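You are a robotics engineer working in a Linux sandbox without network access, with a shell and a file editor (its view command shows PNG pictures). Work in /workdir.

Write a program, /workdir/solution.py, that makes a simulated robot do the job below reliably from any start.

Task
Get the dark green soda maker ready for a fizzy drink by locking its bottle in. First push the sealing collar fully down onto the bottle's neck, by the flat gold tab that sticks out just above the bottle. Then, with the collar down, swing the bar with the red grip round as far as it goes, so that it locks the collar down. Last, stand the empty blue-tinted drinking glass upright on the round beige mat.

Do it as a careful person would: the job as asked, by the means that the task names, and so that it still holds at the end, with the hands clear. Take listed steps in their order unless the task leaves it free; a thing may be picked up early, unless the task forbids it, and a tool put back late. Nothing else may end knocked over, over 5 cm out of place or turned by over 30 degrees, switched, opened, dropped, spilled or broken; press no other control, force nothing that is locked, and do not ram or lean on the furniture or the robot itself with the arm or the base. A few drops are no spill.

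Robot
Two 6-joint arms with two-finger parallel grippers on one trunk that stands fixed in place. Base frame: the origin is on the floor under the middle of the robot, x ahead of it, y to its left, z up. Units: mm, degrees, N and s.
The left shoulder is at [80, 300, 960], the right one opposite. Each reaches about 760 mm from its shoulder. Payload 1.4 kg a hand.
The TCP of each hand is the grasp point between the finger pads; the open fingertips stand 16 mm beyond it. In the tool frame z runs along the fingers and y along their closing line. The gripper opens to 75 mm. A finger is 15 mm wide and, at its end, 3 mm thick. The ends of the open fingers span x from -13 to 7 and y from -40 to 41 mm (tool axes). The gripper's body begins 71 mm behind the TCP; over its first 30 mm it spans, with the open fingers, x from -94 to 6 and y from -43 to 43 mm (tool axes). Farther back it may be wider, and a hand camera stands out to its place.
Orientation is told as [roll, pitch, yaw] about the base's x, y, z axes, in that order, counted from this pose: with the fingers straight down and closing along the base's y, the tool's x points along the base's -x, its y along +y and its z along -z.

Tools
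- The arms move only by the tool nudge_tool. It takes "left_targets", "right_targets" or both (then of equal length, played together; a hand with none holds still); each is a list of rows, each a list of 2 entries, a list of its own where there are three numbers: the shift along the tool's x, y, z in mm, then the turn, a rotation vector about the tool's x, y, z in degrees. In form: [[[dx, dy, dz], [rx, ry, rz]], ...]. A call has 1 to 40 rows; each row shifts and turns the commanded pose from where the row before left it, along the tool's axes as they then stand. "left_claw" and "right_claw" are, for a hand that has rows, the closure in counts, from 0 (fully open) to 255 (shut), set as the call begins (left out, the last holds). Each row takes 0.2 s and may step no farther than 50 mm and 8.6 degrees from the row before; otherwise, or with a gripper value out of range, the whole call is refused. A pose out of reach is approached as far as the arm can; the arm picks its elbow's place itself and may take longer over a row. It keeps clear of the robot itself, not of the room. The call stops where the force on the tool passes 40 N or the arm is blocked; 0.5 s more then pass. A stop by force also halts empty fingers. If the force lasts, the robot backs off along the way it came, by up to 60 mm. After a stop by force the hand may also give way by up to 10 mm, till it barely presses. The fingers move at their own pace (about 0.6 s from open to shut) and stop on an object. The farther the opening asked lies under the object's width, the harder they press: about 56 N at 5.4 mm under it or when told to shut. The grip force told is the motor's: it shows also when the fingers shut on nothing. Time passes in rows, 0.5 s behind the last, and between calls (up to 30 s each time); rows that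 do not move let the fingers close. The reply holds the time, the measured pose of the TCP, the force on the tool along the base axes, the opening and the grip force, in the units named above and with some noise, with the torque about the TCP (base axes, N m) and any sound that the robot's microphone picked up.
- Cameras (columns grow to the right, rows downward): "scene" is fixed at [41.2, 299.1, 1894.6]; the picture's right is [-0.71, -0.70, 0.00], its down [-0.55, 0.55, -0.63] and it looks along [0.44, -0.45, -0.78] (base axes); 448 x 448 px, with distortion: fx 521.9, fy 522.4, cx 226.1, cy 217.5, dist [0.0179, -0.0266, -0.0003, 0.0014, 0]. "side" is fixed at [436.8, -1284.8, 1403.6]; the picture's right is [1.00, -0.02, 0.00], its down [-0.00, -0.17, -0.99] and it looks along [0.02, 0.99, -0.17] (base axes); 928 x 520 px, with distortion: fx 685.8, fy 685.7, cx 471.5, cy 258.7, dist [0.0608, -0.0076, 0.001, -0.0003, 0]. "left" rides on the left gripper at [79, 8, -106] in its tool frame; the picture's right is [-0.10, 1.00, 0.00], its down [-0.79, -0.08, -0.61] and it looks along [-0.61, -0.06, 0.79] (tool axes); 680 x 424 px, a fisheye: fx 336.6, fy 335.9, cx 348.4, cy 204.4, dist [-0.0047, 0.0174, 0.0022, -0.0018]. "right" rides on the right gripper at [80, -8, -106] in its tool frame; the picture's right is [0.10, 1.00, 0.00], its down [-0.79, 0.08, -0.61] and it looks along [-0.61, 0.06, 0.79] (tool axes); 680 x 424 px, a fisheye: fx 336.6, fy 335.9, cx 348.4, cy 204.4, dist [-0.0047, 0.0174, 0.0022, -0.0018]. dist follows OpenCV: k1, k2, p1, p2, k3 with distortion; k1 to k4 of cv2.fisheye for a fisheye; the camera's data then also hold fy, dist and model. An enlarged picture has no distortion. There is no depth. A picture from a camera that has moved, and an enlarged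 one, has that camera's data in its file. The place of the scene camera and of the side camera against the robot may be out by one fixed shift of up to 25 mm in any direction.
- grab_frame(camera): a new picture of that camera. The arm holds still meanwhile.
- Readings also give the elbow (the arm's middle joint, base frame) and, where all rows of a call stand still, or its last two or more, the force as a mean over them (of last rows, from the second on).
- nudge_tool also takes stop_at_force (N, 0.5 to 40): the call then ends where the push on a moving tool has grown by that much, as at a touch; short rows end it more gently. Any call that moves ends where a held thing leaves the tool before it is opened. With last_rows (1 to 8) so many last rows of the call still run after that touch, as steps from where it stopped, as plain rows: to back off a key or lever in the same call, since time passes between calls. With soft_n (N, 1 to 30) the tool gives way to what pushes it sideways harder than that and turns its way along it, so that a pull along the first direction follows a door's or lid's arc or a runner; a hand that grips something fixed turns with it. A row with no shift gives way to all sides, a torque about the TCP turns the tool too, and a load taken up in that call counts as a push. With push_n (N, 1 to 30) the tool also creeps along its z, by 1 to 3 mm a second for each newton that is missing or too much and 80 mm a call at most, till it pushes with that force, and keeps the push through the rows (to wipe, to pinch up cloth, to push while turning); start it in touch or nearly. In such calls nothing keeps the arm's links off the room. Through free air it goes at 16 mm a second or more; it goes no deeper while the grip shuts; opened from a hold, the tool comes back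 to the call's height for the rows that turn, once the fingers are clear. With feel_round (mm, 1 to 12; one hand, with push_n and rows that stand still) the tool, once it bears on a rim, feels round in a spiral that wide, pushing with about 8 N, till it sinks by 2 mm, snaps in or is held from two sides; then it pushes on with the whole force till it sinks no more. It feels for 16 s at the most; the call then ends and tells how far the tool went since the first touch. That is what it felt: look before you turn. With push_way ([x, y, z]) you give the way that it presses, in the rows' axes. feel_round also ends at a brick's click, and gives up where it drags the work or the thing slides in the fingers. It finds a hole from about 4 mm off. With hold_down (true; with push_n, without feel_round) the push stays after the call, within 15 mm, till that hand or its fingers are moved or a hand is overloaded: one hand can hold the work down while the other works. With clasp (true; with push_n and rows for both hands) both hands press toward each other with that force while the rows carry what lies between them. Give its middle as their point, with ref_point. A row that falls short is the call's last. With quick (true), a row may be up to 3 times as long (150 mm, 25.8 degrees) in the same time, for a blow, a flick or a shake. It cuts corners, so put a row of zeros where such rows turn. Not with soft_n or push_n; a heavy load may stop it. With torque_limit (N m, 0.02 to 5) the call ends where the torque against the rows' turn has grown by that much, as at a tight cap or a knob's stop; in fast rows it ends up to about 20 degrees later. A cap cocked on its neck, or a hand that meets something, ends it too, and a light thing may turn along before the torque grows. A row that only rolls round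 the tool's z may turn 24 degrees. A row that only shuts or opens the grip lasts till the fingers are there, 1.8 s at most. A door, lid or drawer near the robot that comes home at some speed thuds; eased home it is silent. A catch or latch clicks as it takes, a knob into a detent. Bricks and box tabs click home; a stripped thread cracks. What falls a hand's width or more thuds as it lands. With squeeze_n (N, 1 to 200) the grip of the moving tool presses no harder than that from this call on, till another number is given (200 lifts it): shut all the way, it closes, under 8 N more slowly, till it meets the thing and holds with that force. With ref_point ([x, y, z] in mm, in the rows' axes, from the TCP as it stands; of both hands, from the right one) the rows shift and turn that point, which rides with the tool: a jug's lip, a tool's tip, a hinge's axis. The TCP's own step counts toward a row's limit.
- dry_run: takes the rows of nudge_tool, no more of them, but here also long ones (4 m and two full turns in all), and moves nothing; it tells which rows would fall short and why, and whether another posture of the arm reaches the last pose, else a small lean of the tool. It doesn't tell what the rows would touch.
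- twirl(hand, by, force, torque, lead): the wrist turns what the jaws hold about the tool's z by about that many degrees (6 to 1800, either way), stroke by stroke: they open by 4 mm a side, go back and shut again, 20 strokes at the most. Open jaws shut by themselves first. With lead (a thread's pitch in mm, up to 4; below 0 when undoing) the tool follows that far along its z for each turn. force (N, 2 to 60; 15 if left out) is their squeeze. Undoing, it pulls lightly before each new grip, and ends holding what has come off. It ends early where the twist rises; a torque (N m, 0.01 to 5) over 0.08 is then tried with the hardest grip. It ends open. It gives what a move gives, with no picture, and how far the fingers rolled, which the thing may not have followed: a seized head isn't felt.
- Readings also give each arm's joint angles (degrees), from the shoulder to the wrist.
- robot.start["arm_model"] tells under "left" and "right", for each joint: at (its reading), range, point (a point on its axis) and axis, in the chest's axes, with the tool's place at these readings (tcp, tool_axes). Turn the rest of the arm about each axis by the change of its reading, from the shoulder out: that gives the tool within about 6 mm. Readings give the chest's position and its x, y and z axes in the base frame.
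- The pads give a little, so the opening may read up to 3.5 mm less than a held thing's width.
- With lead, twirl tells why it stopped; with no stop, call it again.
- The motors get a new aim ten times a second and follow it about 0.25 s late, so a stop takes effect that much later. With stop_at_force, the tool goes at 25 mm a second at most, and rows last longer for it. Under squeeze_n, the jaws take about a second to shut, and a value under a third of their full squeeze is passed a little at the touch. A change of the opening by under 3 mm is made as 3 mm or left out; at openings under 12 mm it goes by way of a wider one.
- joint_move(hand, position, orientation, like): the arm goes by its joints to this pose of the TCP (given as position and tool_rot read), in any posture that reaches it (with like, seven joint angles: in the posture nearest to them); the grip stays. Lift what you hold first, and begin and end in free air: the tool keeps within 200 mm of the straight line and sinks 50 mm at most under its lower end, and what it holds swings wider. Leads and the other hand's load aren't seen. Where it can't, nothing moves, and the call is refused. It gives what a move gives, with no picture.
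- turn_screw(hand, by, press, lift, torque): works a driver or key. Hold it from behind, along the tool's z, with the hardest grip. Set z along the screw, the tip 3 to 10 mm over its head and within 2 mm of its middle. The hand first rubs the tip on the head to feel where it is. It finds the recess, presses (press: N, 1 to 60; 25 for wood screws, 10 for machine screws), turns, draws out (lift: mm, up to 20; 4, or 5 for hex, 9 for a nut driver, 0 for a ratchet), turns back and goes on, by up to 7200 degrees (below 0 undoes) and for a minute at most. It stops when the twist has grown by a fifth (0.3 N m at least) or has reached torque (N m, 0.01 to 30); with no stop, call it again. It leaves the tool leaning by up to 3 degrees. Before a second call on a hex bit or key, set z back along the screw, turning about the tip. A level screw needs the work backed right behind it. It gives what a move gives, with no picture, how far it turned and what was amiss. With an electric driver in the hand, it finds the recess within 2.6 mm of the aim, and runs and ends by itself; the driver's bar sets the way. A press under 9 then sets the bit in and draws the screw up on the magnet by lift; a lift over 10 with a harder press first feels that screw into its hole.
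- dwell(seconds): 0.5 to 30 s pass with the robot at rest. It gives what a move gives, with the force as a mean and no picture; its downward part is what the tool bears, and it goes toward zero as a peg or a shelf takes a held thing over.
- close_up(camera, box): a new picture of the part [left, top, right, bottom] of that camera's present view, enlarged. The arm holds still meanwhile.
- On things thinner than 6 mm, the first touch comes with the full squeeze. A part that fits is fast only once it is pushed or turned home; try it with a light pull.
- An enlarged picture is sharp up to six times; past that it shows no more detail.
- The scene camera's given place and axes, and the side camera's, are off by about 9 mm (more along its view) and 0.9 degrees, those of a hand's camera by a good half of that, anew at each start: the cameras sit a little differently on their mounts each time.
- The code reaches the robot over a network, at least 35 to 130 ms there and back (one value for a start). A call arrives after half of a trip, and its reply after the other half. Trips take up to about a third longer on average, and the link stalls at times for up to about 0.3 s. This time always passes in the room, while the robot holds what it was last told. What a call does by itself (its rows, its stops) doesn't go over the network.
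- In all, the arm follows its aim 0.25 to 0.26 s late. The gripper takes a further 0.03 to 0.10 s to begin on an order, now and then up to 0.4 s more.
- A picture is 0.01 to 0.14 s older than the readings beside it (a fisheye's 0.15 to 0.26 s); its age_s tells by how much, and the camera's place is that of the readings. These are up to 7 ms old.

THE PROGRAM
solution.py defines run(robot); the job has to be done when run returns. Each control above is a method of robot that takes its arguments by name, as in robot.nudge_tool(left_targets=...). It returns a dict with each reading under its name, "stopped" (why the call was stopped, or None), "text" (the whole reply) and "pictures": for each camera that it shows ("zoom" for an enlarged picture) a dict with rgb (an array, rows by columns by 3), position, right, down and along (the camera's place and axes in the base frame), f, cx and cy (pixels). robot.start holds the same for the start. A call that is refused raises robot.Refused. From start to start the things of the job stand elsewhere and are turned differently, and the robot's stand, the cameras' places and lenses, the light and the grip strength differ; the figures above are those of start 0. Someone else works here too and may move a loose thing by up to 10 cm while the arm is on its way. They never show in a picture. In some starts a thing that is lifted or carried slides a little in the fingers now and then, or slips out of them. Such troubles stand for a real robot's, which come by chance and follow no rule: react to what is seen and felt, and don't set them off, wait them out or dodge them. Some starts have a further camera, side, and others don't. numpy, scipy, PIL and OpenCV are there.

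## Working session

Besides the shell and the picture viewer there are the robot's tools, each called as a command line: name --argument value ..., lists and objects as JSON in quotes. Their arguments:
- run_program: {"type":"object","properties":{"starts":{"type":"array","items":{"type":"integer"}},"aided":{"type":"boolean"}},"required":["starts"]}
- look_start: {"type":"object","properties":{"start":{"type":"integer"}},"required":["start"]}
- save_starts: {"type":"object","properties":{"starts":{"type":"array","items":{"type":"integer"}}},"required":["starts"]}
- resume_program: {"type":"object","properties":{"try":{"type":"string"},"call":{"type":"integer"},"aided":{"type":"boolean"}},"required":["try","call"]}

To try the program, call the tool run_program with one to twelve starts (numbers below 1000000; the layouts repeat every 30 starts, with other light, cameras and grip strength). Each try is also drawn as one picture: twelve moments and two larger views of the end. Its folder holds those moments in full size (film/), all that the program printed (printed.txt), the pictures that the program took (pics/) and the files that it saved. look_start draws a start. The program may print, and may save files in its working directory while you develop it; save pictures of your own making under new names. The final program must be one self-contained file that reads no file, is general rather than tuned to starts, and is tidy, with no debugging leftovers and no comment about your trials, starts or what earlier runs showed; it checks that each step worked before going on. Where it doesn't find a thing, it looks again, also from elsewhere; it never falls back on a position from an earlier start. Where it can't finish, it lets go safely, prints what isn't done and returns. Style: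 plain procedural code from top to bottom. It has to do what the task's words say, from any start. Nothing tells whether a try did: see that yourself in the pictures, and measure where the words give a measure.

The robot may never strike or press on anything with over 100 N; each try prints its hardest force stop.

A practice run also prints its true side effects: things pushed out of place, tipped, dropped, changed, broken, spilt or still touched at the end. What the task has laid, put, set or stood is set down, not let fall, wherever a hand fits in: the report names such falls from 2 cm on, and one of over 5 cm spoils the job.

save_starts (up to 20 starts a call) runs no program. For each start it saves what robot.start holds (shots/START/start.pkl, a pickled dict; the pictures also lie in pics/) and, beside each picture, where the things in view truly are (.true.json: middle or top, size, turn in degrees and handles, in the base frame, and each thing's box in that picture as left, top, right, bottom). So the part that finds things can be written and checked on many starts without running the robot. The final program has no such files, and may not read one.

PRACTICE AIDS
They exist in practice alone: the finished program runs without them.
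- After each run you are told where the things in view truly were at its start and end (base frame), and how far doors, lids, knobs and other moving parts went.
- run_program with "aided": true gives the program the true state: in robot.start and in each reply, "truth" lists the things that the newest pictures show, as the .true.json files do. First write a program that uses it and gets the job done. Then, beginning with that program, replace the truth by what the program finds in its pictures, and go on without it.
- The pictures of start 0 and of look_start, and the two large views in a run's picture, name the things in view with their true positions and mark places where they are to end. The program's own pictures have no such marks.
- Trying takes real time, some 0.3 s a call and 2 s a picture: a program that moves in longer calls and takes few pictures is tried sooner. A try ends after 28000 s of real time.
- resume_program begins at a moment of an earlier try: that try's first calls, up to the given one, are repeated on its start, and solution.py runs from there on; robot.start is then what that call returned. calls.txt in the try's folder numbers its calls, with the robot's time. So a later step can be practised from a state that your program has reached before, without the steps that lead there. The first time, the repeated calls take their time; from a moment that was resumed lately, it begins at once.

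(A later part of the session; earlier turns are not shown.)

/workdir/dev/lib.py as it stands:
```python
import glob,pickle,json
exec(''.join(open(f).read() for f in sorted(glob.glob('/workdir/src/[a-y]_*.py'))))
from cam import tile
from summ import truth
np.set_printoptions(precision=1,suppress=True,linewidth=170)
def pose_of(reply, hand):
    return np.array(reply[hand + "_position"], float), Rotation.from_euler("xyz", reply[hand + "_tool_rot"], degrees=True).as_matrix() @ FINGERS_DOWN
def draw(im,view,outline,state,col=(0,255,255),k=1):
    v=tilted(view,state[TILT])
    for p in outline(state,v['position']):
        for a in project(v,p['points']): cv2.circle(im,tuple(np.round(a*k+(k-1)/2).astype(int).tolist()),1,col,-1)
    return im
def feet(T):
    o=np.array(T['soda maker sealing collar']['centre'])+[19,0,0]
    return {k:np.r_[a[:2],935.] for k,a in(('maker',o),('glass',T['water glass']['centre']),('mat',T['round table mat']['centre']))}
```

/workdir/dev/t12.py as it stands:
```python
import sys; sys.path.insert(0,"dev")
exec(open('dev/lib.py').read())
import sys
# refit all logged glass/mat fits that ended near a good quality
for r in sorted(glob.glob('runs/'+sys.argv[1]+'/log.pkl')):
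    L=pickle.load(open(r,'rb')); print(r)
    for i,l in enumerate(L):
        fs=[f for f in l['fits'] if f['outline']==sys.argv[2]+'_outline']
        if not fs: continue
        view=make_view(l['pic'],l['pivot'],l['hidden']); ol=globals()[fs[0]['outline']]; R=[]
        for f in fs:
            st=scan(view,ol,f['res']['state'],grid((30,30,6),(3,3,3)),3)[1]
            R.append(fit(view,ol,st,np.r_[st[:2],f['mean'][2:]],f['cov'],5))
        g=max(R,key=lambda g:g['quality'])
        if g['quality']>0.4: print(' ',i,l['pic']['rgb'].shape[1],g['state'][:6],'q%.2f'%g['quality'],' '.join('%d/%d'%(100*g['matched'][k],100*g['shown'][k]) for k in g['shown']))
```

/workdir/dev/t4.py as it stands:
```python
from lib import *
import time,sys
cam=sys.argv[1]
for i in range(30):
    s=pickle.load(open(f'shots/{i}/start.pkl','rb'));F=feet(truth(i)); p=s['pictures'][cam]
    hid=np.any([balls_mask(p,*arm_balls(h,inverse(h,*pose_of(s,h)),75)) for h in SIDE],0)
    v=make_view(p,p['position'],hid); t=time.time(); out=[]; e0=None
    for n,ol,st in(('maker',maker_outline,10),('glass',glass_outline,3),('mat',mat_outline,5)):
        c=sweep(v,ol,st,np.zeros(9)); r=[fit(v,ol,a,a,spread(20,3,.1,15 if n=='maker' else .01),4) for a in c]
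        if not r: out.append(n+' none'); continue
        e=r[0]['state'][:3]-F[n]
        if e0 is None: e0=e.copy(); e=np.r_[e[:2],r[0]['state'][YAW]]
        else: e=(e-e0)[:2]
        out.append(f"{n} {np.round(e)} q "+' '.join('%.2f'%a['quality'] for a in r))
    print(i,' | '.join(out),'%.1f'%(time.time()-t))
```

```bash
cd /workdir && python3 dev/t12.py '013_start[03]' mat; python3 dev/t12.py '013_start25' glass | awk '{print}' | sort -k10 | cut -c1-100 | head -40; python3 dev/t4.py scene | cut -d'|' -f2,3 | paste - - 
```

```text
runs/013_start0/log.pkl
  17 448 [ 488.2 -128.7  938.1    0.     0.    -0. ] q0.99 98/100
  31 448 [680.7 114.3 934.9  -0.   -0.   -0. ] q0.41 23/56
  32 448 [875.4  52.5 934.9  -0.   -0.   -0. ] q0.47 23/36
  33 928 [ 490.8 -124.9  935.1   -0.     0.    -0. ] q0.97 48/48
  34 448 [ 488.2 -128.5  937.1    0.     0.     0. ] q0.76 66/87
  36 448 [ 488.3 -128.5  937.1    0.     0.    -0. ] q0.79 68/86
  37 448 [ 560.8 -173.8  935.    -0.    -0.    -0. ] q0.41 36/87
  38 928 [ 491.5 -130.9  937.    -0.     0.     0. ] q0.98 81/83
runs/013_start3/log.pkl
  17 448 [ 520.6 -232.5  933.1    0.    -0.    -0. ] q1.00 100/100
  29 448 [ 520.5 -232.5  933.1    0.    -0.    -0. ] q1.00 100/100
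  30 448 [ 520.5 -232.5  933.1    0.    -0.    -0. ] q1.00 100/100
  44 448 [ 520.2 -234.8  934.4    0.    -0.    -0. ] q0.98 66/68
  46 448 [ 520.2 -235.2  934.5    0.    -0.    -0. ] q0.96 65/68
  48 928 [ 512.8 -245.2  935.6   -0.     0.    -0. ] q1.00 65/65
  50 448 [ 520.2 -234.8  934.5    0.    -0.    -0. ] q0.98 63/65
  52 448 [ 520.2 -234.9  934.4    0.    -0.    -0. ] q0.98 63/65
  53 448 [ 846.  -145.5  935.1   -0.     0.     0. ] q0.44 43/98
  54 928 [ 512.9 -245.2  935.6   -0.     0.    -0. ] q0.93 58/62
  56 928 [ 513.  -244.8  935.6   -0.     0.    -0. ] q0.95 58/61
  58 448 [ 520.6 -232.6  933.5    0.    -0.    -0. ] q1.00 83/83
runs/013_start25/log.pkl
  26 680 [803.3  30.4 935.9  -0.7   4.9   0.1] q0.77 12/20 87/100 41/50
  111 680 [853.1  -6.  937.2   1.8   4.1  -0.3] q0.70 50/100 91/100 87/100
  25 680 [794.5   8.7 932.9   3.7  -5.2  -2.8] q0.71 58/100 79/100 87/100
  51 680 [785.   -9.5 930.4   2.9  -4.8  -3.7] q0.72 60/100 79/100 87/100
  27 680 [773.7   7.8 930.4   1.7  -5.5  -2.6] q0.70 62/100 75/100 79/100
  24 680 [813.    2.4 940.8   0.5   5.8  -0.1] q0.82 75/100 83/100 95/100
  50 680 [812.7   2.7 940.8   0.5   5.8  -0.1] q0.83 77/100 87/100 91/100
  63 680 [807.9  11.2 940.4   0.3   6.    0.3] q0.84 81/100 87/100 87/100
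  75 680 [811.8   8.3 940.5   0.2   5.9   0.2] q0.84 81/100 87/100 87/100
  87 680 [811.4   8.3 940.5   0.3   5.9   0.1] q0.84 81/100 87/100 87/100
  52 680 [785.6  15.4 923.1   3.6  -3.6  -4.1] q0.90 87/100 62/62 87/100
  28 680 [779.7  21.2 924.    3.6  -3.4  -2.8] q0.91 89/100 87/87 87/100
  98 928 [783.8  20.9 934.1   0.   -0.    0. ] q0.64 91/100 58/100 12/100
  34 928 [783.7  21.3 934.    0.   -0.    0. ] q0.64 97/100 41/100 16/100
  36 928 [784.1  21.7 933.9   0.   -0.   -0. ] q0.64 97/100 41/100 16/100
  37 928 [784.2  21.9 933.9   0.   -0.    0. ] q0.64 97/100 41/100 16/100
  48 928 [783.8  21.4 934.1   0.   -0.   -0. ] q0.64 97/100 41/100 16/100
  86 928 [784.   21.2 934.1   0.   -0.    0. ] q0.65 89/100 58/100 20/100
  97 928 [783.9  20.9 934.1   0.   -0.    0. ] q0.65 89/100 58/100 20/100
  62 928 [784.   21.1 934.1   0.   -0.    0. ] q0.65 91/100 58/100 16/100
  49 928 [783.8  21.4 934.    0.   -0.    0. ] q0.65 97/100 41/100 20/100
  109 928 [783.8  20.8 934.1   0.   -0.    0. ] q0.66 89/100 58/100 25/100
  59 928 [783.8  21.1 934.1   0.   -0.    0. ] q0.66 89/100 58/100 25/100
  110 928 [783.8  20.9 934.2   0.   -0.    0. ] q0.67 89/100 58/100 29/100
  73 928 [783.8  20.8 934.1   0.   -0.    0. ] q0.67 89/100 58/100 29/100
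  85 928 [783.9  20.9 934.1   0.   -0.    0. ] q0.67 89/100 58/100 29/100
  74 928 [784.   21.1 934.1   0.   -0.    0. ] q0.67 91/100 58/100 25/100
  22 928 [784.1  21.8 933.9   0.   -0.    0. ] q0.67 97/100 50/100 20/100
  23 928 [784.2  21.9 933.9   0.   -0.    0. ] q0.67 97/100 54/100 16/100
  61 928 [783.8  20.8 934.2   0.   -0.    0. ] q0.68 89/100 58/100 33/100
  32 448 [789.3  24.  935.3  -0.    0.   -0. ] q0.72 85/100 0/0 4/41
  81 448 [789.3  24.  935.3  -0.    0.   -0. ] q0.74 87/100 0/0 4/41
  45 448 [789.4  24.1 935.2  -0.    0.   -0. ] q0.74 89/100 0/0 0/41
  30 448 [789.3  24.1 935.3  -0.    0.    0. ] q0.76 87/100 0/0 8/41
  44 448 [789.4  24.1 935.2  -0.    0.   -0. ] q0.76 89/100 0/0 4/41
  105 448 [789.5  24.1 935.2  -0.    0.    0. ] q0.79 89/100 0/0 8/37
  99 680 [820.4   2.5 940.6   0.2   5.7  -0. ] q0.81 72/100 91/100 87/100
  93 448 [789.2  23.9 935.3  -0.    0.   -0. ] q0.82 93/100 0/0 8/37
  19 448 [788.9  23.7 935.4  -0.    0.   -0. ] q0.83 100/100 0/0 8/50
 glass [-3.  5.] q 0.73 0.39 0.30 | mat [-5. -3.] q 1.00 0.53 0.67 1.0	 glass [-1.  0.] q 0.97 0.39 0.36 | mat [-0.  2.] q 1.00 0.69 0.50 1.3
 glass [ 0. -0.] q 0.82 0.32 0.25 | mat [ 0. -5.] q 1.00 0.47 0.50 1.2	 glass [ 55. -62.] q 0.34 0.41 0.38 | mat [1. 3.] q 1.00 0.53 0.42 1.2
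 glass [6. 1.] q 0.74 0.56 0.42 | mat [15.  2.] q 0.93 0.36 0.54 1.3	 glass [-2.  4.] q 0.82 0.49 0.40 | mat [-1. -4.] q 1.00 0.58 0.45 1.1
 glass [3. 3.] q 0.68 0.30 0.33 | mat [3. 2.] q 1.00 0.70 0.25 1.1	 glass [-2. -2.] q 0.92 0.34 0.35 | mat [3. 5.] q 1.00 0.58 0.58 1.2
 glass [ 3. -6.] q 0.88 0.36 0.28 | mat [2. 4.] q 1.00 0.42 0.33 1.0	 glass [ 3. -0.] q 0.95 0.36 0.32 | mat [4. 0.] q 1.00 0.36 0.31 0.9
 glass [ 1. -3.] q 0.96 0.36 0.38 | mat [2. 6.] q 1.00 0.52 0.31 1.2	 glass [3. 3.] q 0.94 0.47 0.34 | mat [-4.  3.] q 1.00 0.50 0.48 1.0
 glass [ 2. -5.] q 0.84 0.40 0.24 | mat [8. 0.] q 1.00 0.47 0.31 1.2	 glass [-1.  2.] q 0.80 0.32 0.30 | mat [-1. -3.] q 1.00 0.50 0.50 1.0
 glass [10.  2.] q 0.62 0.25 0.29 | mat [-2.  3.] q 1.00 0.33 0.33 1.0	 glass [-3.  1.] q 0.93 0.35 0.33 | mat [ 1. -2.] q 1.00 0.53 0.56 1.2
 glass [ 2. 14.] q 0.91 0.26 0.35 | mat [-13.  -4.] q 1.00 0.64 0.50 1.1	 glass [ 1. -5.] q 0.90 0.32 0.30 | mat [5. 4.] q 1.00 0.44 0.36 1.2
 glass [-0.  4.] q 0.93 0.35 0.28 | mat [ 5. -4.] q 0.94 0.56 0.08 1.1	 glass [141. -56.] q 0.41 0.46 0.36 | mat [5. 1.] q 1.00 0.28 0.19 1.0
 glass [1. 9.] q 0.88 0.44 0.31 | mat [4. 4.] q 1.00 0.19 0.31 0.9	 glass [-0. -0.] q 0.75 0.42 0.21 | mat [ 0. -3.] q 1.00 0.44 0.47 1.2
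 glass [-3.  4.] q 0.96 0.27 0.27 | mat [ 1. -3.] q 0.98 0.56 0.44 1.1	 glass [-1. 14.] q 0.93 0.40 0.34 | mat [-3.  0.] q 1.00 0.28 0.28 0.9
 glass [2. 2.] q 0.96 0.36 0.30 | mat [-4.  1.] q 1.00 0.39 0.39 1.2	 glass [6. 5.] q 0.90 0.30 0.41 | mat [-1. -3.] q 1.00 0.53 0.53 1.1
 glass [ 4. 29.] q 0.78 0.39 0.37 | mat [-4.  2.] q 1.00 0.33 0.36 0.9	 glass [ 3. 11.] q 0.80 0.36 0.31 | mat [-3. -2.] q 1.00 0.72 0.44 1.1
 glass [-1. -4.] q 0.85 0.31 0.34 | mat [-3. -1.] q 1.00 0.36 0.50 0.9	 glass [1. 3.] q 0.95 0.40 0.26 | mat [ 2. -2.] q 0.95 0.47 0.19 0.9
```

```bash
cd /workdir && ls && wc -l src/*.py && cat src/a_head.py src/b_geom.py src/c_vision.py
```

```text
__pycache__
build.sh
dev
exp.sh
mont.py
pics
runs
shots
solution.py
src
start0
summ.py
   53 src/a_head.py
  111 src/b_geom.py
  275 src/c_vision.py
  138 src/d_move.py
  133 src/e_look.py
  183 src/f_maker.py
  184 src/g_glass.py
   16 src/h_run.py
   42 src/z_debug.py
 1135 total
"""Lock the bottle into the soda maker, then stand the drinking glass on the mat.

The fixed cameras tell roughly where things stand. The hand cameras, checked against their own
fingertips, guide the last centimetres. Lengths are in mm, angles in degrees, forces in N.
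"""
import cv2
import numpy as np
from scipy.spatial.transform import Rotation

X, Y, UP = np.eye(3)
ZERO = np.zeros(3)
WORKTOP = 935.0

# The arms. Joints: base, shoulder, elbow, wrist pitch, wrist yaw, wrist roll.
SIDE = {"left": 1.0, "right": -1.0}
UPPER_ARM, FOREARM, FOREARM_BEND, WRIST_LINK = 264.0, 252.2, 13.76, 74.0
WRIST_TO_TCP = np.array([44.0, 0.0, 166.3])
JOINT_LOW = np.array([-140.0, -88.0, 14.0, -88.0, -88.0, -118.0])
JOINT_HIGH = np.array([140.0, 118.0, 175.0, 88.0, 88.0, 118.0])
JOINT_STIFFNESS = np.array([80.0, 80.0, 80.0, 10.0, 10.0, 10.0])  # N m per radian
FINGERS_DOWN = np.diag([-1.0, 1.0, -1.0])
FINGERTIP = np.array([6.0, 0.0, 15.0])
# A finger's contour as its camera sees it (tool axes, y counted from the pad).
FINGER_CONTOUR = np.array([[-39.5, 0, -32], [-17.5, 0, 1], [-4.7, 0, 15.5], [6.3, 0, 15.5],
                           [6.3, 2.9, 15.5], [7.1, 7.1, -12.3], [7.1, 17.2, -36.3], [7.1, 26.4, -59.3]])
# Balls (x, y, z, radius) that fill a finger and the rest of the hand; the last is the camera.
FINGER_BALLS = np.array([[0, 1, 9, 7], [-4, 3, -8, 9], [-4, 7, -30, 12], [-24, 5, -28, 12],
                         [-6, 13, -54, 15], [-42, 12, -54, 15], [-76, 12, -58, 15]], float)
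HAND_BALLS = np.array([[-18, 24, -84, 25], [-18, -24, -84, 25], [-70, 24, -84, 25], [-70, -24, -84, 25],
                       [-44, 0, -120, 34], [-44, 0, -166, 38], [-100, 0, -166, 40], [20, 0, -108, 10],
                       [50, 0, -108, 10], [81, 0, -108, 16]], float)

# The soda maker, from the foot of its bottle's axis, x to its back: lower corner, upper corner, rounding.
MAKER_PARTS = {"head": ([-40, -44.5, 263], [140, 44.5, 315], [18, 18, 18]),
               "tab": ([-84, -18, 250.3], [-15, 18, 257.7], [2.5, 2.5, 2.5]),
               "grip": ([-7, -7, 263], [7, 7, 287], [7, 7, 1]),
               "button": ([-10, -20, 315], [30, 20, 322], [2, 2, 2]),
               "foot": ([-60, -62, 0], [145, 62, 18], [6, 6, 6]),
               "column": ([70, -48, 18], [135, 48, 263], [3, 3, 3]),
               "bottle": ([-40, -40, 18], [40, 40, 175], [40, 40, 10]),
               "neck": ([-25, -25, 175], [25, 25, 260], [25, 25, 2])}
BAR_PIVOT = np.array([38.0, -22.0, 0.0])
BAR_LENGTH, BAR_REST, BAR_SWING, BITE_HEIGHT = 100.0, 220.0, 40.0, 250.0
COLLAR_TRAVEL = 8.0
TAB_SPOT = np.array([-61.0, 0.0, 258.0])
GLASS_RADIUS, GLASS_FOOT_RADIUS, GLASS_HEIGHT, GLASS_WEIGHT = 35.8, 29.6, 104.5, 2.3
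MAT_RADIUS, MAT_HEIGHT = 75.0, 5.0
LIFT = 28.0

# What is estimated of a thing: its foot, the camera's own tilt, and the maker's three angles and slides.
FOOT, TILT, YAW, COLLAR, BAR = slice(0, 3), slice(3, 6), 6, 7, 8


# ---------------------------------------------------------------- geometry

def unit(v):
    v = np.asarray(v, float)
    return v / (np.linalg.norm(v, axis=-1, keepdims=True) + 1e-12)


def length(v):
    return np.linalg.norm(v, axis=-1)


def turn(axis, degrees=1.0):
    return Rotation.from_rotvec(np.asarray(axis, float) * np.radians(degrees)).as_matrix()


def turn_vector(matrix):
    return np.degrees(Rotation.from_matrix(matrix).as_rotvec())


def heading(degrees):
    a = np.radians(degrees)
    return np.stack([np.cos(a), np.sin(a), 0 * a], -1)


def bearing(v):
    return np.degrees(np.arctan2(v[1], v[0]))


def ramp(value, low, high):
    return np.clip((value - low) / (high - low), 0, 1)


def tool_axes(yaw, dip):
    """Fingers pointing along yaw and dip degrees below level, closing level, camera underneath."""
    return turn(UP, yaw) @ turn(Y, dip - 90) @ FINGERS_DOWN


def arm_base(hand):
    return np.array([60.0, 300.0 * SIDE[hand], 960.0])


def forward(hand, q):
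    """The TCP, the tool's axes and the places of shoulder, elbow, wrist and knuckle."""
    out = heading(q[0])
    leans = np.radians([90, q[1], q[1] + q[2] - FOREARM_BEND, q[1] + q[2] + q[3]])
    links = np.outer(np.sin(leans), out) + np.outer(np.cos(leans), UP)
    joints = arm_base(hand) + np.cumsum(links * [[20], [UPPER_ARM], [FOREARM], [WRIST_LINK]], 0)
    axes = tool_axes(q[0], q[1] + q[2] + q[3] - 90) @ turn(X, -q[4]) @ turn(UP, q[5])
    return joints[3] + axes @ WRIST_TO_TCP, axes, joints


def inverse(hand, tcp, axes):
    """Joint angles for a pose, elbow up. Beyond reach the elbow comes out straight."""
    knuckle = tcp - axes @ WRIST_TO_TCP - arm_base(hand)
    base = bearing(knuckle)
    out, fingers = heading(base), axes[:, 2]
    yaw = np.degrees(np.arcsin(np.clip(fingers @ heading(base + 90), -1, 1)))
    lean = np.arctan2(fingers @ out, fingers[2]) % (2 * np.pi)
    r = knuckle @ out - 20 - WRIST_LINK * np.sin(lean)
    h = knuckle[2] - WRIST_LINK * np.cos(lean)
    bend = np.arccos(np.clip((r * r + h * h - UPPER_ARM ** 2 - FOREARM ** 2) / (2 * UPPER_ARM * FOREARM), -1, 1))
    shoulder = np.degrees(np.arctan2(r, h) - np.arctan2(FOREARM * np.sin(bend), UPPER_ARM + FOREARM * np.cos(bend)))
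    elbow = np.degrees(bend) + FOREARM_BEND
    roll = bearing((tool_axes(base, np.degrees(lean) - 90) @ turn(X, -yaw)).T @ axes[:, 0])
    return np.array([base, shoulder, elbow, np.degrees(lean) - shoulder - elbow, yaw, roll])


def joint_margin(q):
    return min((q - JOINT_LOW).min(), (JOINT_HIGH - q).min())


def wind_up(hand, q, force, torque=ZERO):
    """How far the soft joints have to be commanded past q for the TCP to exert this force and torque (N m)."""
    tcp, axes, _ = forward(hand, q)
    work = []
    for step in 0.01 * np.eye(6):
        moved, turned, _ = forward(hand, q + step)
        work.append((moved - tcp) @ force / 1000 + np.radians(turn_vector(turned @ axes.T)) @ torque)
    return np.degrees(np.array(work) / np.radians(0.01) / JOINT_STIFFNESS)


def arm_balls(hand, q, width):
    """Centres and radii of balls that fill the hand and the arm."""
    tcp, axes, joints = forward(hand, q)
    finger = FINGER_BALLS + [0, width / 2, 0, 0]
    balls = np.vstack([finger, finger * [1, -1, 1, 1], HAND_BALLS])
    links = np.vstack([np.linspace(joints[0], joints[1], 7), np.linspace(joints[1], joints[2], 7)])
    return np.vstack([tcp + balls[:, :3] @ axes.T, links]), np.r_[balls[:, 3], np.full(14, 48.0)]


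def maker_parts(state):
    """The maker's rounded boxes in its own frame, with collar and bar as the state has them."""
    shifts = {"tab": -state[COLLAR] * UP, "grip": BAR_PIVOT + BAR_LENGTH * heading(BAR_REST - state[BAR])}
    return {name: (low + shifts.get(name, ZERO), high + shifts.get(name, ZERO), np.array(rounding, float))
            for name, (low, high, rounding) in MAKER_PARTS.items()}


def on_maker(state, points):
    return state[FOOT] + np.asarray(points, float) @ turn(UP, state[YAW]).T


def maker_distance(state, points):
    """How far points lie outside the soda maker."""
    local = (points - state[FOOT]) @ turn(UP, state[YAW])
    gaps = []
    for low, high, rounding in maker_parts(state).values():
        beyond = np.maximum(np.maximum(low + rounding - local, local - high + rounding), 1e-6)
        gaps.append(length(beyond) * (1 - 1 / length(beyond / rounding)))
    return np.min(gaps, 0)


# ---------------------------------------------------------------- pictures

def project(view, points):
    c = (points - view["position"]) @ np.array([view["right"], view["down"], view["along"]]).T
    x, y, z = np.moveaxis(c.astype(np.float32), -1, 0)
    k = [float(value) for value in view.get("dist", np.zeros(5))]
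    if view.get("model") == "fisheye":
        r = np.hypot(x, y) + 1e-6
        angle = np.arctan2(r, z)
        a2 = np.minimum(angle * angle, 2)
        scale = angle * (1 + a2 * (k[0] + a2 * (k[1] + a2 * (k[2] + a2 * k[3])))) / r
        x, y = x * scale, y * scale
    else:
        x, y = x / np.maximum(z, 1), y / np.maximum(z, 1)
        r2 = np.minimum(x * x + y * y, 1)
        scale = 1 + r2 * (k[0] + r2 * (k[1] + r2 * k[4]))
        x, y = x * scale, y * scale
    return np.stack([view["cx"] + view["f"] * x, view["cy"] + view.get("fy", view["f"]) * y], -1)


def sample(view, layer, points):
    """A layer's values where a two-dimensional array of points is seen; NaN where it is hidden."""
    pixels = np.clip(project(view, points), -9, 9999).astype(np.float32)
    return cv2.remap(view[layer], pixels, None, cv2.INTER_LINEAR, borderValue=(np.nan,) * 3)


def make_view(picture, pivot, hidden=None):
    """A picture with one layer for each colour that is looked for. Tilt errors turn it about pivot."""
    view = dict(picture, pivot=pivot)
    view["smooth"] = cv2.GaussianBlur(picture["rgb"].astype(np.float32), (0, 0), 0.7)
    red, green, blue = np.moveaxis(cv2.GaussianBlur(view["smooth"], (0, 0), 0.6) + 4, -1, 0)
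    warm, yellow = np.log(red / green), np.log(green / blue)
    woody = (yellow > 0.2) & (warm > 0.08) & (green > 25)
    golden = (np.minimum(red, green) - blue) / np.sqrt(green + 20) / 2
    layers = {"green": ramp(yellow - warm, 0.1, 0.4) * ramp(warm, 0.2, 0.05) * ramp(yellow, 0.0, 0.15),
              "red": ramp(warm - 0.5 * yellow, 0.45, 0.8) * ramp(red, 20, 36),
              "gold": np.maximum(golden, -0.2) * ramp(warm - yellow, 0.12, -0.02),
              "beige": np.where(woody, -warm / 0.11, np.nan),
              "tinted": ramp(warm, 0.35, -0.25),
              "pale": np.log(view["smooth"][..., 2] + 25) / 0.6,
              "dark": -np.log(view["smooth"][..., 0] + 40) / 0.4}
    for name, layer in layers.items():
        view[name] = (layer if hidden is None else np.where(hidden, np.nan, layer)).astype(np.float32)
    return view


def tilted(view, tilt):
    rotation = turn(tilt)
    axes = {name: rotation @ view[name] for name in ("right", "down", "along")}
    return dict(view, position=view["pivot"] + rotation @ (view["position"] - view["pivot"]), **axes)


def own_hand_mask(picture, tcp, axes, width):
    """Pixels of a hand's camera that show the hand itself."""
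    finger = np.vstack([FINGER_CONTOUR, [[-85, 0, -55], [8, 0, -72], [8, 28, -72], [-85, 28, -72]]]) + width / 2 * Y
    body = np.array([[x, y, -68] for x in (-90, 0, 10, 35) for y in (-45, -20, 0, 20, 45)])
    mask = np.zeros(picture["rgb"].shape[:2], np.uint8)
    for cloud in (finger, finger * [1, -1, 1], body):
        pixels = project(picture, tcp + cloud @ axes.T)
        cv2.fillConvexPoly(mask, cv2.convexHull(np.round(pixels).astype(np.int32)), 1)
    return cv2.dilate(mask, np.ones((3, 3), np.uint8)) > 0


def balls_mask(picture, centres, radii):
    mask = np.zeros(picture["rgb"].shape[:2], np.uint8)
    depths = (centres - picture["position"]) @ picture["along"]
    for (u, v), depth, radius in zip(project(picture, centres), depths, radii):
        if depth > 100:
            cv2.circle(mask, (int(u), int(v)), int(picture["f"] * radius / depth), 1, -1)
    return mask > 0


# ---------------------------------------------------------------- outlines
# An outline is a list of edges: what a thing shows to an eye, as points with outward directions.

def edge(name, layer, points, tangents, outward, eye, weight=1.0, ridge=False, blur=0.0):
    """The layer is high inside the edge, or, for a ridge, along it. Blur is the edge's half-width."""
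    across = unit(np.cross(tangents, points - eye))
    across *= np.where((across * outward).sum(-1) < 0, -1, 1)[:, None]
    return {"name": name, "layer": layer, "points": points, "across": across, "weight": weight,
            "ridge": ridge, "blur": blur, "moves": np.zeros((len(points), 3, 3))}


def ring(name, layer, centre, radius, count, eye, **more):
    spokes = heading(np.arange(count) * 360 / count)
    return edge(name, layer, centre + radius * spokes, np.cross(UP, spokes), spokes, eye, **more)


def mat_outline(state, eye):
    return [ring("mat", "beige", state[FOOT] + 0.6 * MAT_HEIGHT * UP, MAT_RADIUS, 72, eye, blur=2.5)]


def glass_outline(state, eye):
    foot = state[FOOT]
    spread = np.degrees(np.arccos(min(GLASS_RADIUS / (length((eye - foot)[:2]) + 1e-6), 1)))
    spokes = np.repeat(heading(bearing(eye - foot) + np.array([spread, -spread])), 12, 0)
    walls = GLASS_HEIGHT * UP + (GLASS_RADIUS - GLASS_FOOT_RADIUS) * spokes
    points = foot + GLASS_FOOT_RADIUS * spokes + np.tile(np.linspace(0.15, 0.92, 12), 2)[:, None] * walls
    return [ring("rim", "pale", foot + GLASS_HEIGHT * UP, GLASS_RADIUS, 48, eye, weight=2.0, ridge=True, blur=2.0),
            ring("bottom", "pale", foot + 1.5 * UP, GLASS_FOOT_RADIUS, 24, eye, weight=0.5, ridge=True, blur=2.5),
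            edge("walls", "tinted", points, walls, spokes, eye, blur=3.5)]


def silhouette(cloud, eye, count):
    """Evenly spaced points on the contour of a convex cloud, and the contour's direction at each."""
    ahead = unit(cloud.mean(0) - eye)
    side = unit(np.cross(ahead, UP + 0.1 * X))
    rays = cloud - eye
    flat = np.stack([rays @ side, rays @ np.cross(ahead, side)], 1) / (rays @ ahead)[:, None]
    hull = cv2.convexHull((1000 * flat).astype(np.float32), returnPoints=False)[:, 0]
    hull = np.append(hull, hull[0])
    run_up = np.r_[0, np.cumsum(length(np.diff(flat[hull], axis=0)))]
    at = np.interp((np.arange(count) + 0.5) / count * run_up[-1], run_up, np.arange(len(hull)))
    first, second = cloud[hull[at.astype(int)]], cloud[hull[at.astype(int) + 1]]
    return first + (at % 1)[:, None] * (second - first), second - first


def maker_outline(state, eye):
    heights = np.linspace(-0.995, 0.995, 200)
    ball = heading(137.508 * np.arange(200)) * np.sqrt(1 - heights ** 2)[:, None] + np.outer(heights, UP)
    parts, edges = maker_parts(state), []
    for name, layer, count, weight in (("head", "green", 70, 2.0), ("tab", "gold", 40, 1.0), ("grip", "red", 24, 1.0),
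                                       ("button", "gold", 20, 0.5), ("foot", "green", 40, 0.7)):
        low, high, rounding = parts[name]
        cloud = on_maker(state, np.where(ball > 0, high - rounding, low + rounding) + rounding * ball)
        points, tangents = silhouette(cloud, eye, count)
        sight_lines = points[:, None] + unit(eye - points)[:, None] * np.arange(0, 200, 7.0)[:, None]
        shown = maker_distance(state, sight_lines).min(1) > -0.9
        if name == "head":  # its underside mirrors the worktop and shows no green
            shown &= (points - state[FOOT])[:, 2] > low[2] + 5
        if shown.any():
            points = points[shown]
            part = edge(name, layer, points, tangents[shown], points - cloud.mean(0), eye, weight * shown.mean())
            part["moves"][:, 0] = np.radians(np.cross(UP, points - state[FOOT]))
            part["moves"][:, 1] = -UP * (name == "tab")
            part["moves"][:, 2] = np.radians(np.cross(points - on_maker(state, BAR_PIVOT), UP)) * (name == "grip")
            edges.append(part)
    return edges


def finger_outline(tcp, axes, width, eye):
    counts = (6, 6, 5, 3, 8, 8, 6)
    points = np.vstack([np.linspace(a, b, n + 2)[1:-1] for a, b, n in zip(FINGER_CONTOUR, FINGER_CONTOUR[1:], counts)])
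    tangents = np.repeat(np.diff(FINGER_CONTOUR, axis=0), counts, 0)
    edges = []
    for side in (1, -1):
        placed = tcp + ((points + width / 2 * Y) * [1, side, 1]) @ axes.T
        along = (tangents * [1, side, 1]) @ axes.T
        edges.append(edge(side, "dark", placed, along, side * np.cross(along, placed - eye), eye))
    return edges


# ---------------------------------------------------------------- finding outlines in pictures

def contrast(view, part, points, across, gap):
    """How much the picture looks like this edge at these points, from -1 to 1."""
    inner, outer = (sample(view, part["layer"], points + sign * gap * across) for sign in (-1, 1))
    if part["ridge"]:
        flanks = 0.7 * np.maximum(inner, outer) + 0.3 * np.minimum(inner, outer)
        return np.clip(sample(view, part["layer"], points) - flanks, 0, 1)
    return np.clip(inner - outer, -1, 1)


def scan(view, outline, state, shifts, step):
    """The best match among shifted copies of an outline, as (score, state)."""
    view = tilted(view, state[TILT])
    pixel = length(state[FOOT] - view["position"]) / view["f"]
    scores, weights = np.zeros(len(shifts)), 1e-6
    for part in outline(state, view["position"]):
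        gap = part["blur"] + max(0.7 * step, 1.5 * pixel)
        for first in range(0, len(shifts), 10000):
            batch = slice(first, first + 10000)
            match = contrast(view, part, part["points"][::2] + shifts[batch, None], part["across"][::2], gap)
            scores[batch] += part["weight"] * np.nan_to_num(match).mean(1)
        weights += part["weight"]
    return scores.max() / weights, state + np.r_[shifts[scores.argmax()], np.zeros(6)]


def grid(spans, steps):
    lines = [step * np.arange(-(span // step), span // step + 1) for span, step in zip(spans, steps)]
    return np.stack(np.meshgrid(*lines), -1).reshape(-1, 3)


def edge_offsets(view, part, reach):
    """For each point of an edge: pixels to the best match across it, its contrast, and a pixel's size."""
    pixel = np.maximum(length(part["points"] - view["position"]) / view["f"], 0.35 * part["blur"])
    across = (part["across"] * pixel[:, None])[:, None]
    offsets = np.linspace(-reach, reach, 41)
    points = part["points"][:, None] + offsets[:, None] * across
    strength = contrast(view, part, points, across, (2.5 + part["blur"] / pixel)[:, None, None])
    if part["ridge"]:
        core = 0.5 * part["blur"] * part["across"][:, None]
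        sharp = np.exp(sum(sample(view, part["layer"], points + sign * core) for sign in (-1, 1)))
    else:
        sharp = length(sample(view, "smooth", points + 0.7 * across) - sample(view, "smooth", points - 0.7 * across))
        sharp = np.sqrt(sharp + 2)
    best = np.nan_to_num(strength * sharp * (1 - 0.3 * (offsets / reach) ** 2)).argmax(1)
    found = np.nan_to_num(strength[np.arange(len(best)), best])
    return offsets[best], np.where(np.isnan(strength[:, 20]), np.nan, found), pixel


def fit(view, outline, state, mean, covariance, reach=8.0):
    """Pull an outline onto the picture's edges, weighed against what was known before."""
    known = np.linalg.inv(covariance)
    for reach in np.geomspace(max(reach, 4), 3, 7):
        seen = tilted(view, state[TILT])
        rows, offsets, strengths, shown, matched = [], [], [], {}, {}
        for part in outline(state, seen["position"]):
            offset, strength, pixel = edge_offsets(seen, part, reach)
            across = part["across"]
            swing = np.radians(np.cross(across, part["points"] - view["pivot"]))
            rows.append(np.hstack([across, swing, np.einsum("nij,nj->ni", part["moves"], across)]) / pixel[:, None])
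            offsets.append(offset)
            strengths.append(strength)
            shown[part["name"]] = np.isfinite(strength).mean()
            matched[part["name"]] = ((strength > 0.3) & (np.abs(offset) < 2)).mean()
        rows, offsets, strengths = np.vstack(rows), np.concatenate(offsets), np.concatenate(strengths)
        change = np.zeros(9)
        for tolerance in (reach, reach / 2, reach / 3):
            weights = 0.25 * ramp(np.nan_to_num(strengths), 0.15, 0.5) / (1 + ((offsets - rows @ change) / tolerance) ** 2)
            information = known + rows.T @ (weights[:, None] * rows)
            change = np.linalg.solve(information, known @ (mean - state) + rows.T @ (weights * offsets))
        state = state + change
    hits = ((strengths > 0.3) & (np.abs(offsets) < 2)).sum()
    return {"state": state, "covariance": np.linalg.inv(information), "shown": shown, "matched": matched,
            "quality": hits / max(np.isfinite(strengths).sum(), 0.5 * len(strengths))}


def spread(place, height, tilt, yaw=0.01, collar=0.01, bar=0.01):
    return np.diag(np.square([place, place, height, tilt, tilt, tilt, yaw, collar, bar]))


def standing_at(place):
    return np.r_[place[:2], WORKTOP, np.zeros(6)]


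def sweep(view, outline, step, template):
    """The likeliest places of a thing on the whole worktop, best first."""
    shifts, found = grid((60, 60, 0), (step, step, 1)), []
    height, width = view["rgb"].shape[:2]
    for centre in grid((240, 720, 0), (120, 120, 1)) + [600, 0, WORKTOP]:
        u, v = project(view, centre + 50 * UP)
        if -40 < u < width + 40 and -40 < v < height + 40:
            found.append(scan(view, outline, np.r_[centre, template[3:]], shifts, step))
    best = []
    for score, state in sorted(found, key=lambda item: -item[0]):
        if score > 0.1 and all(length(state[FOOT] - other[FOOT]) > 30 for other in best):
            best.append(state)
    return best[:3]


THINGS = {"soda maker": (maker_outline, 8.0), "glass": (glass_outline, 3.0), "mat": (mat_outline, 5.0)}


def convincing(thing, found):
    """Whether enough of the thing's outline was matched to believe it."""
    shown, matched = found["shown"], found["matched"]
    if thing == "glass":
        return found["quality"] > 0.55 and matched["rim"] > max(0.35, 0.6 * shown["rim"])
    return found["quality"] > (0.8 if thing == "mat" else 0.55)


def locate(view, thing, belief, span):
    """The thing within span of where it is believed to be, or None."""
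    outline, step = THINGS[thing]
    mean = belief["state"]
    step = min(step, span / 3)
    facing = turn(UP, bearing(mean[FOOT] - view["position"]))
    shifts = grid((span, span, min(span, 36)), (2 * step, step, step)) @ facing.T
    start = scan(view, outline, mean, shifts, step)[1]
    reach = 1.5 * step * view["f"] / length(mean[FOOT] - view["position"])
    found = fit(view, outline, start, mean, belief["covariance"], reach)
    return found if convincing(thing, found) else None
```

```bash
cd /workdir && cat src/d_move.py src/e_look.py
```

```text
# ---------------------------------------------------------------- moving the arms

def pose(job, hand):
    rotation = Rotation.from_euler("xyz", job["reply"][hand + "_tool_rot"], degrees=True).as_matrix()
    return np.array(job["reply"][hand + "_position"], float), rotation @ FINGERS_DOWN


def joints(job, hand):
    return inverse(hand, *pose(job, hand))


def opening(job, hand):
    return job["reply"][hand + "_grip_width"]


def heard_click(job):
    return "click" in str(job["reply"].get("heard"))


def other(hand):
    return "right" if hand == "left" else "left"


def play(job, hand, path, pace=30.0, rest=1, **options):
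    """Command the arm through these joint angles, pace mm a row. False if the call was stopped."""
    arm, rows = job[hand], []
    for goal in path:
        start, goal = arm["command"], np.clip(goal, JOINT_LOW + 1, JOINT_HIGH - 1)
        (here, axes, _), (there, goal_axes, _) = forward(hand, start), forward(hand, goal)
        swing = max(length(turn_vector(axes.T @ goal_axes)), np.abs(goal - start).max())
        count = int(max(length(there - here) / pace, swing / 5)) + 1
        for q in np.linspace(start, goal, count + 1)[1:]:
            there, next_axes, _ = forward(hand, q)
            rows.append([((there - here) @ axes).tolist(), turn_vector(axes.T @ next_axes).tolist()])
            here, axes = there, next_axes
        arm["command"] = goal
    rows += [[[0.0] * 3, [0.0] * 3]] * rest
    for first in range(0, len(rows), 40):
        job["reply"] = reply = job["robot"].nudge_tool(**{hand + "_targets": rows[first:first + 40]}, **options)
        if reply["stopped"] or "out of reach" in reply["text"]:
            arm.update(command=joints(job, hand), anchored=False)
            return False
    return True


def grip(job, hand, width, squeeze=200):
    claw = int(np.clip(round(255 * (1 - width / 75)), 0, 255))
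    play(job, hand, [], rest=3 if width else 6, squeeze_n=squeeze, **{hand + "_claw": claw})


def anchor(job, hand):
    """Rows count from the commanded pose, so make that pose a known one."""
    if not job[hand]["anchored"]:
        q = np.clip(joints(job, hand), JOINT_LOW + 2, JOINT_HIGH - 2)
        tcp, axes, _ = forward(hand, q)
        angles = Rotation.from_matrix(axes @ FINGERS_DOWN).as_euler("xyz", degrees=True)
        try:
            job["reply"] = job["robot"].joint_move(hand=hand, position=tcp.tolist(), orientation=angles.tolist())
            job[hand].update(command=q, anchored=not job["reply"]["stopped"])
        except job["robot"].Refused:
            job[hand]["command"] = joints(job, hand)


def settle(job, hand, goal, tolerance):
    """Friction leaves each joint a little short; add what is missing to the command."""
    for _ in range(3):
        miss = (forward(hand, goal)[0] - pose(job, hand)[0]) @ pose(job, hand)[1]
        if length(miss * [0.5, 1, 0.5]) < tolerance:
            break
        if not play(job, hand, [job[hand]["command"] + np.clip(goal - joints(job, hand), -1.5, 1.5)]):
            return False
    return True


def line(hand, start, tcp, axes):
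    """Joint angles along the straight way of the tool from start to a pose."""
    here, here_axes, _ = forward(hand, start)
    swing = turn_vector(here_axes.T @ axes)
    shares = np.linspace(0, 1, int(max(length(tcp - here) / 20, length(swing) / 5)) + 2)[1:]
    return [inverse(hand, here + share * (tcp - here), here_axes @ turn(swing, share)) for share in shares]


def slide(job, hand, tcp, axes, pace=15.0, tolerance=None, load=0.0):
    """Move the tool straight to a pose, bearing load newtons. False if the move was stopped."""
    path = line(hand, joints(job, hand), tcp, axes)
    commands = [q + wind_up(hand, q, load * UP) for q in path]
    return play(job, hand, commands, pace) and (tolerance is None or settle(job, hand, path[-1], tolerance))


def back_out(job, hand, distance):
    tcp, axes = pose(job, hand)
    slide(job, hand, tcp - distance * axes[:, 2], axes, pace=10)


def clearance(job, hand, q, mind_glass=True):
    """The least gap from the arm to the worktop, the soda maker, the other arm and the glass."""
    centres, radii = arm_balls(hand, q, 75)
    others, other_radii = arm_balls(other(hand), joints(job, other(hand)), 75)
    gaps = [centres[:, 2] - WORKTOP + np.where(centres[:, 0] < 270, 500, 0),
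            (length(centres[:, None] - others) - other_radii).min(1)]
    if job["soda maker"] is not None:
        gaps.append(maker_distance(job["soda maker"], centres))
    if mind_glass and job["glass"] is not None:
        offset = centres - job["glass"][FOOT]
        gaps.append(np.maximum(length(offset[:, :2]) - GLASS_RADIUS, offset[:, 2] - GLASS_HEIGHT))
    return (np.min(gaps, 0) - radii).min()


def drawn_in(hand, azimuth):
    """The posture with the hand close to its shoulder, above everything loose."""
    return inverse(hand, arm_base(hand) + 230 * heading(azimuth) + 180 * UP, tool_axes(azimuth, 48))


def travel(job, hand, goal, tolerance=None):
    """Bring the empty hand to a posture through free air, drawing it in on the way where that is needed."""
    anchor(job, hand)
    start = joints(job, hand)
    needed = min(35, clearance(job, hand, start) - 3, clearance(job, hand, goal) - 3)
    first, last = drawn_in(hand, start[0]), drawn_in(hand, goal[0])
    routes, best = ([goal], [first, goal], [last, goal], [first, last, goal]), None
    for route in routes:
        gap = min(clearance(job, hand, q) for a, b in zip([start] + route, route) for q in np.linspace(a, b, 14))
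        if best is None or gap > best[0]:
            best = (gap, route)
        if gap >= needed:
            break
    if best[0] < min(needed, 0):
        raise RuntimeError(f"the {hand} arm has no free way")
    if not play(job, hand, best[1]):
        raise RuntimeError(f"the {hand} arm was stopped on its way")
    if tolerance:
        settle(job, hand, goal, tolerance)


def draw_in(job, hand):
    travel(job, hand, drawn_in(hand, 10 * SIDE[hand]))


# ---------------------------------------------------------------- looking

def calibrate_mount(job, hand, picture):
    """Tell from the open fingers in the picture how the hand's camera truly sits."""
    tcp, axes = pose(job, hand)
    view = make_view(picture, picture["position"])

    def outline(state, eye):
        return finger_outline(state[FOOT], axes, opening(job, hand), eye)

    mean = np.r_[tcp, np.zeros(6)]
    start = scan(view, outline, mean, grid((15, 15, 15), (1.5, 1.5, 1.5)), 1.5)[1]
    found = fit(view, outline, start, mean, spread(5, 5, 0.3), 5)
    if found["quality"] > max(job[hand]["mount quality"], 0.45):
        job[hand].update({"mount quality": found["quality"], "mount shift": (tcp - found["state"][FOOT]) @ axes,
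                          "mount tilt": found["state"][TILT] @ axes})


def hand_view(job, hand):
    picture = job["robot"].grab_frame(camera=hand)["pictures"][hand]
    if job[hand]["mount quality"] < 0.7 and opening(job, hand) > 74:
        calibrate_mount(job, hand, picture)
    tcp, axes = pose(job, hand)
    position = picture["position"] + axes @ job[hand]["mount shift"]
    picture = tilted(dict(picture, position=position, pivot=position), axes @ job[hand]["mount tilt"])
    return make_view(picture, tcp, own_hand_mask(picture, tcp, axes, opening(job, hand)))


def fixed_view(job, camera, around=None, radius=0.0):
    """A picture of a fixed camera, or an enlarged part round a point, with the arms masked out."""
    if around is None:
        picture = job["robot"].grab_frame(camera=camera)["pictures"][camera]
    else:
        whole = job["robot"].start["pictures"][camera]
        point, size = around - job["camera shift"].get(camera, ZERO), np.array(whole["rgb"].shape[1::-1])
        half = min(radius * whole["f"] / length(point - whole["position"]), size.min() / 2)
        middle = np.clip(project(whole, point), half, size - half)
        box = [int(value) for value in np.r_[middle - half, middle + half]]
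        picture = job["robot"].close_up(camera=camera, box=box)["pictures"]["zoom"]
    picture = dict(picture, position=picture["position"] + job["camera shift"].get(camera, ZERO))
    arms = [balls_mask(picture, *arm_balls(hand, joints(job, hand), opening(job, hand))) for hand in SIDE]
    return make_view(picture, picture["position"], np.any(arms, 0))


def first_belief(job, hand, state, doubt, **more):
    """What a hand's camera may expect of a thing that it has not looked at yet."""
    state = state.copy()
    state[TILT] = pose(job, hand)[1] @ job[hand]["tilt"]
    return {"state": state, "covariance": spread(doubt, 7, 3, **more)}


def sight(job, hand, thing, belief, spans, view=None):
    """Look for a thing with a hand's camera, in ever wider spans round the believed place."""
    view = view or hand_view(job, hand)
    for span in spans:
        drift = spread(2.5 if span == spans[0] else span / 2, 2.5, 0.8)
        found = locate(view, thing, dict(belief, covariance=belief["covariance"] + drift), span)
        if found:
            job[hand]["tilt"] = found["state"][TILT] @ pose(job, hand)[1]
            return found
    return None


def search_view(view, thing, template, tilt_doubt):
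    """The thing anywhere on the worktop in one picture, or None."""
    outline, step = THINGS[thing]
    for state in sweep(view, outline, step, template):
        found = fit(view, outline, state, state, spread(20, 3 + 2 * tilt_doubt, tilt_doubt, yaw=15), 5)
        if convincing(thing, found):
            return np.r_[found["state"][:2], WORKTOP, ZERO, found["state"][YAW:]]
    return None


def search_fixed(job, thing):
    """Look for a thing with the fixed cameras: first where it last stood, then everywhere."""
    for camera in job["camera shift"]:
        outline, step = THINGS[thing]
        places = [] if job[thing] is None else [job[thing]]
        for attempt in range(2):
            for state in places:
                view = fixed_view(job, camera, state[FOOT] + 40 * UP, 150)
                found = locate(view, thing, {"state": state, "covariance": spread(40, 2, 0.05)}, 25)
                if found:
                    return standing_at(found["state"])
            places = sweep(fixed_view(job, camera), outline, step, np.zeros(9))[:2] if attempt == 0 else []
    return None


def search_by_hand(job, thing, hands):
    """Look over the worktop with the hands' cameras, from several postures."""
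    for inward in (15, -10, 40):
        for hand in hands:
            travel(job, hand, drawn_in(hand, -inward * SIDE[hand]) + [0, 0, -8, 18, 0, 0])
            view = hand_view(job, hand)
            axes = pose(job, hand)[1]
            for pitch in (0, 2, -2, 4, -4):
                template = np.r_[ZERO, axes @ (job[hand]["tilt"] + pitch * Y), ZERO]
                state = search_view(view, thing, template, 2.0)
                if state is not None:
                    return state
            draw_in(job, hand)
    return None


def find(job, thing, hands=("left", "right")):
    state = search_fixed(job, thing)
    if state is None:
        state = search_by_hand(job, thing, hands)
    if state is None:
        raise RuntimeError(f"the {thing} was not found")
    job[thing] = state
    return state[FOOT]


def find_maker(job):
    """Find the soda maker, and note where each fixed camera believes it to be."""
    for camera in ("scene", "side"):
        if camera in job["robot"].start["pictures"]:
            view = fixed_view(job, camera)
            for yaw in (0, 20, -20, 40, -40):
                state = search_view(view, "soda maker", np.r_[ZERO, ZERO, yaw, 0, 0], 0.1)
                if state is not None:
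                    if job["soda maker"] is None:
                        job["soda maker"] = state
                    job["camera shift"][camera] = job["soda maker"][FOOT] - state[FOOT]
                    break
    if job["soda maker"] is None:
        job["soda maker"] = search_by_hand(job, "soda maker", SIDE)
    if job["soda maker"] is None:
        raise RuntimeError("the soda maker was not found")
    job["camera shift"].setdefault("scene", ZERO)
```

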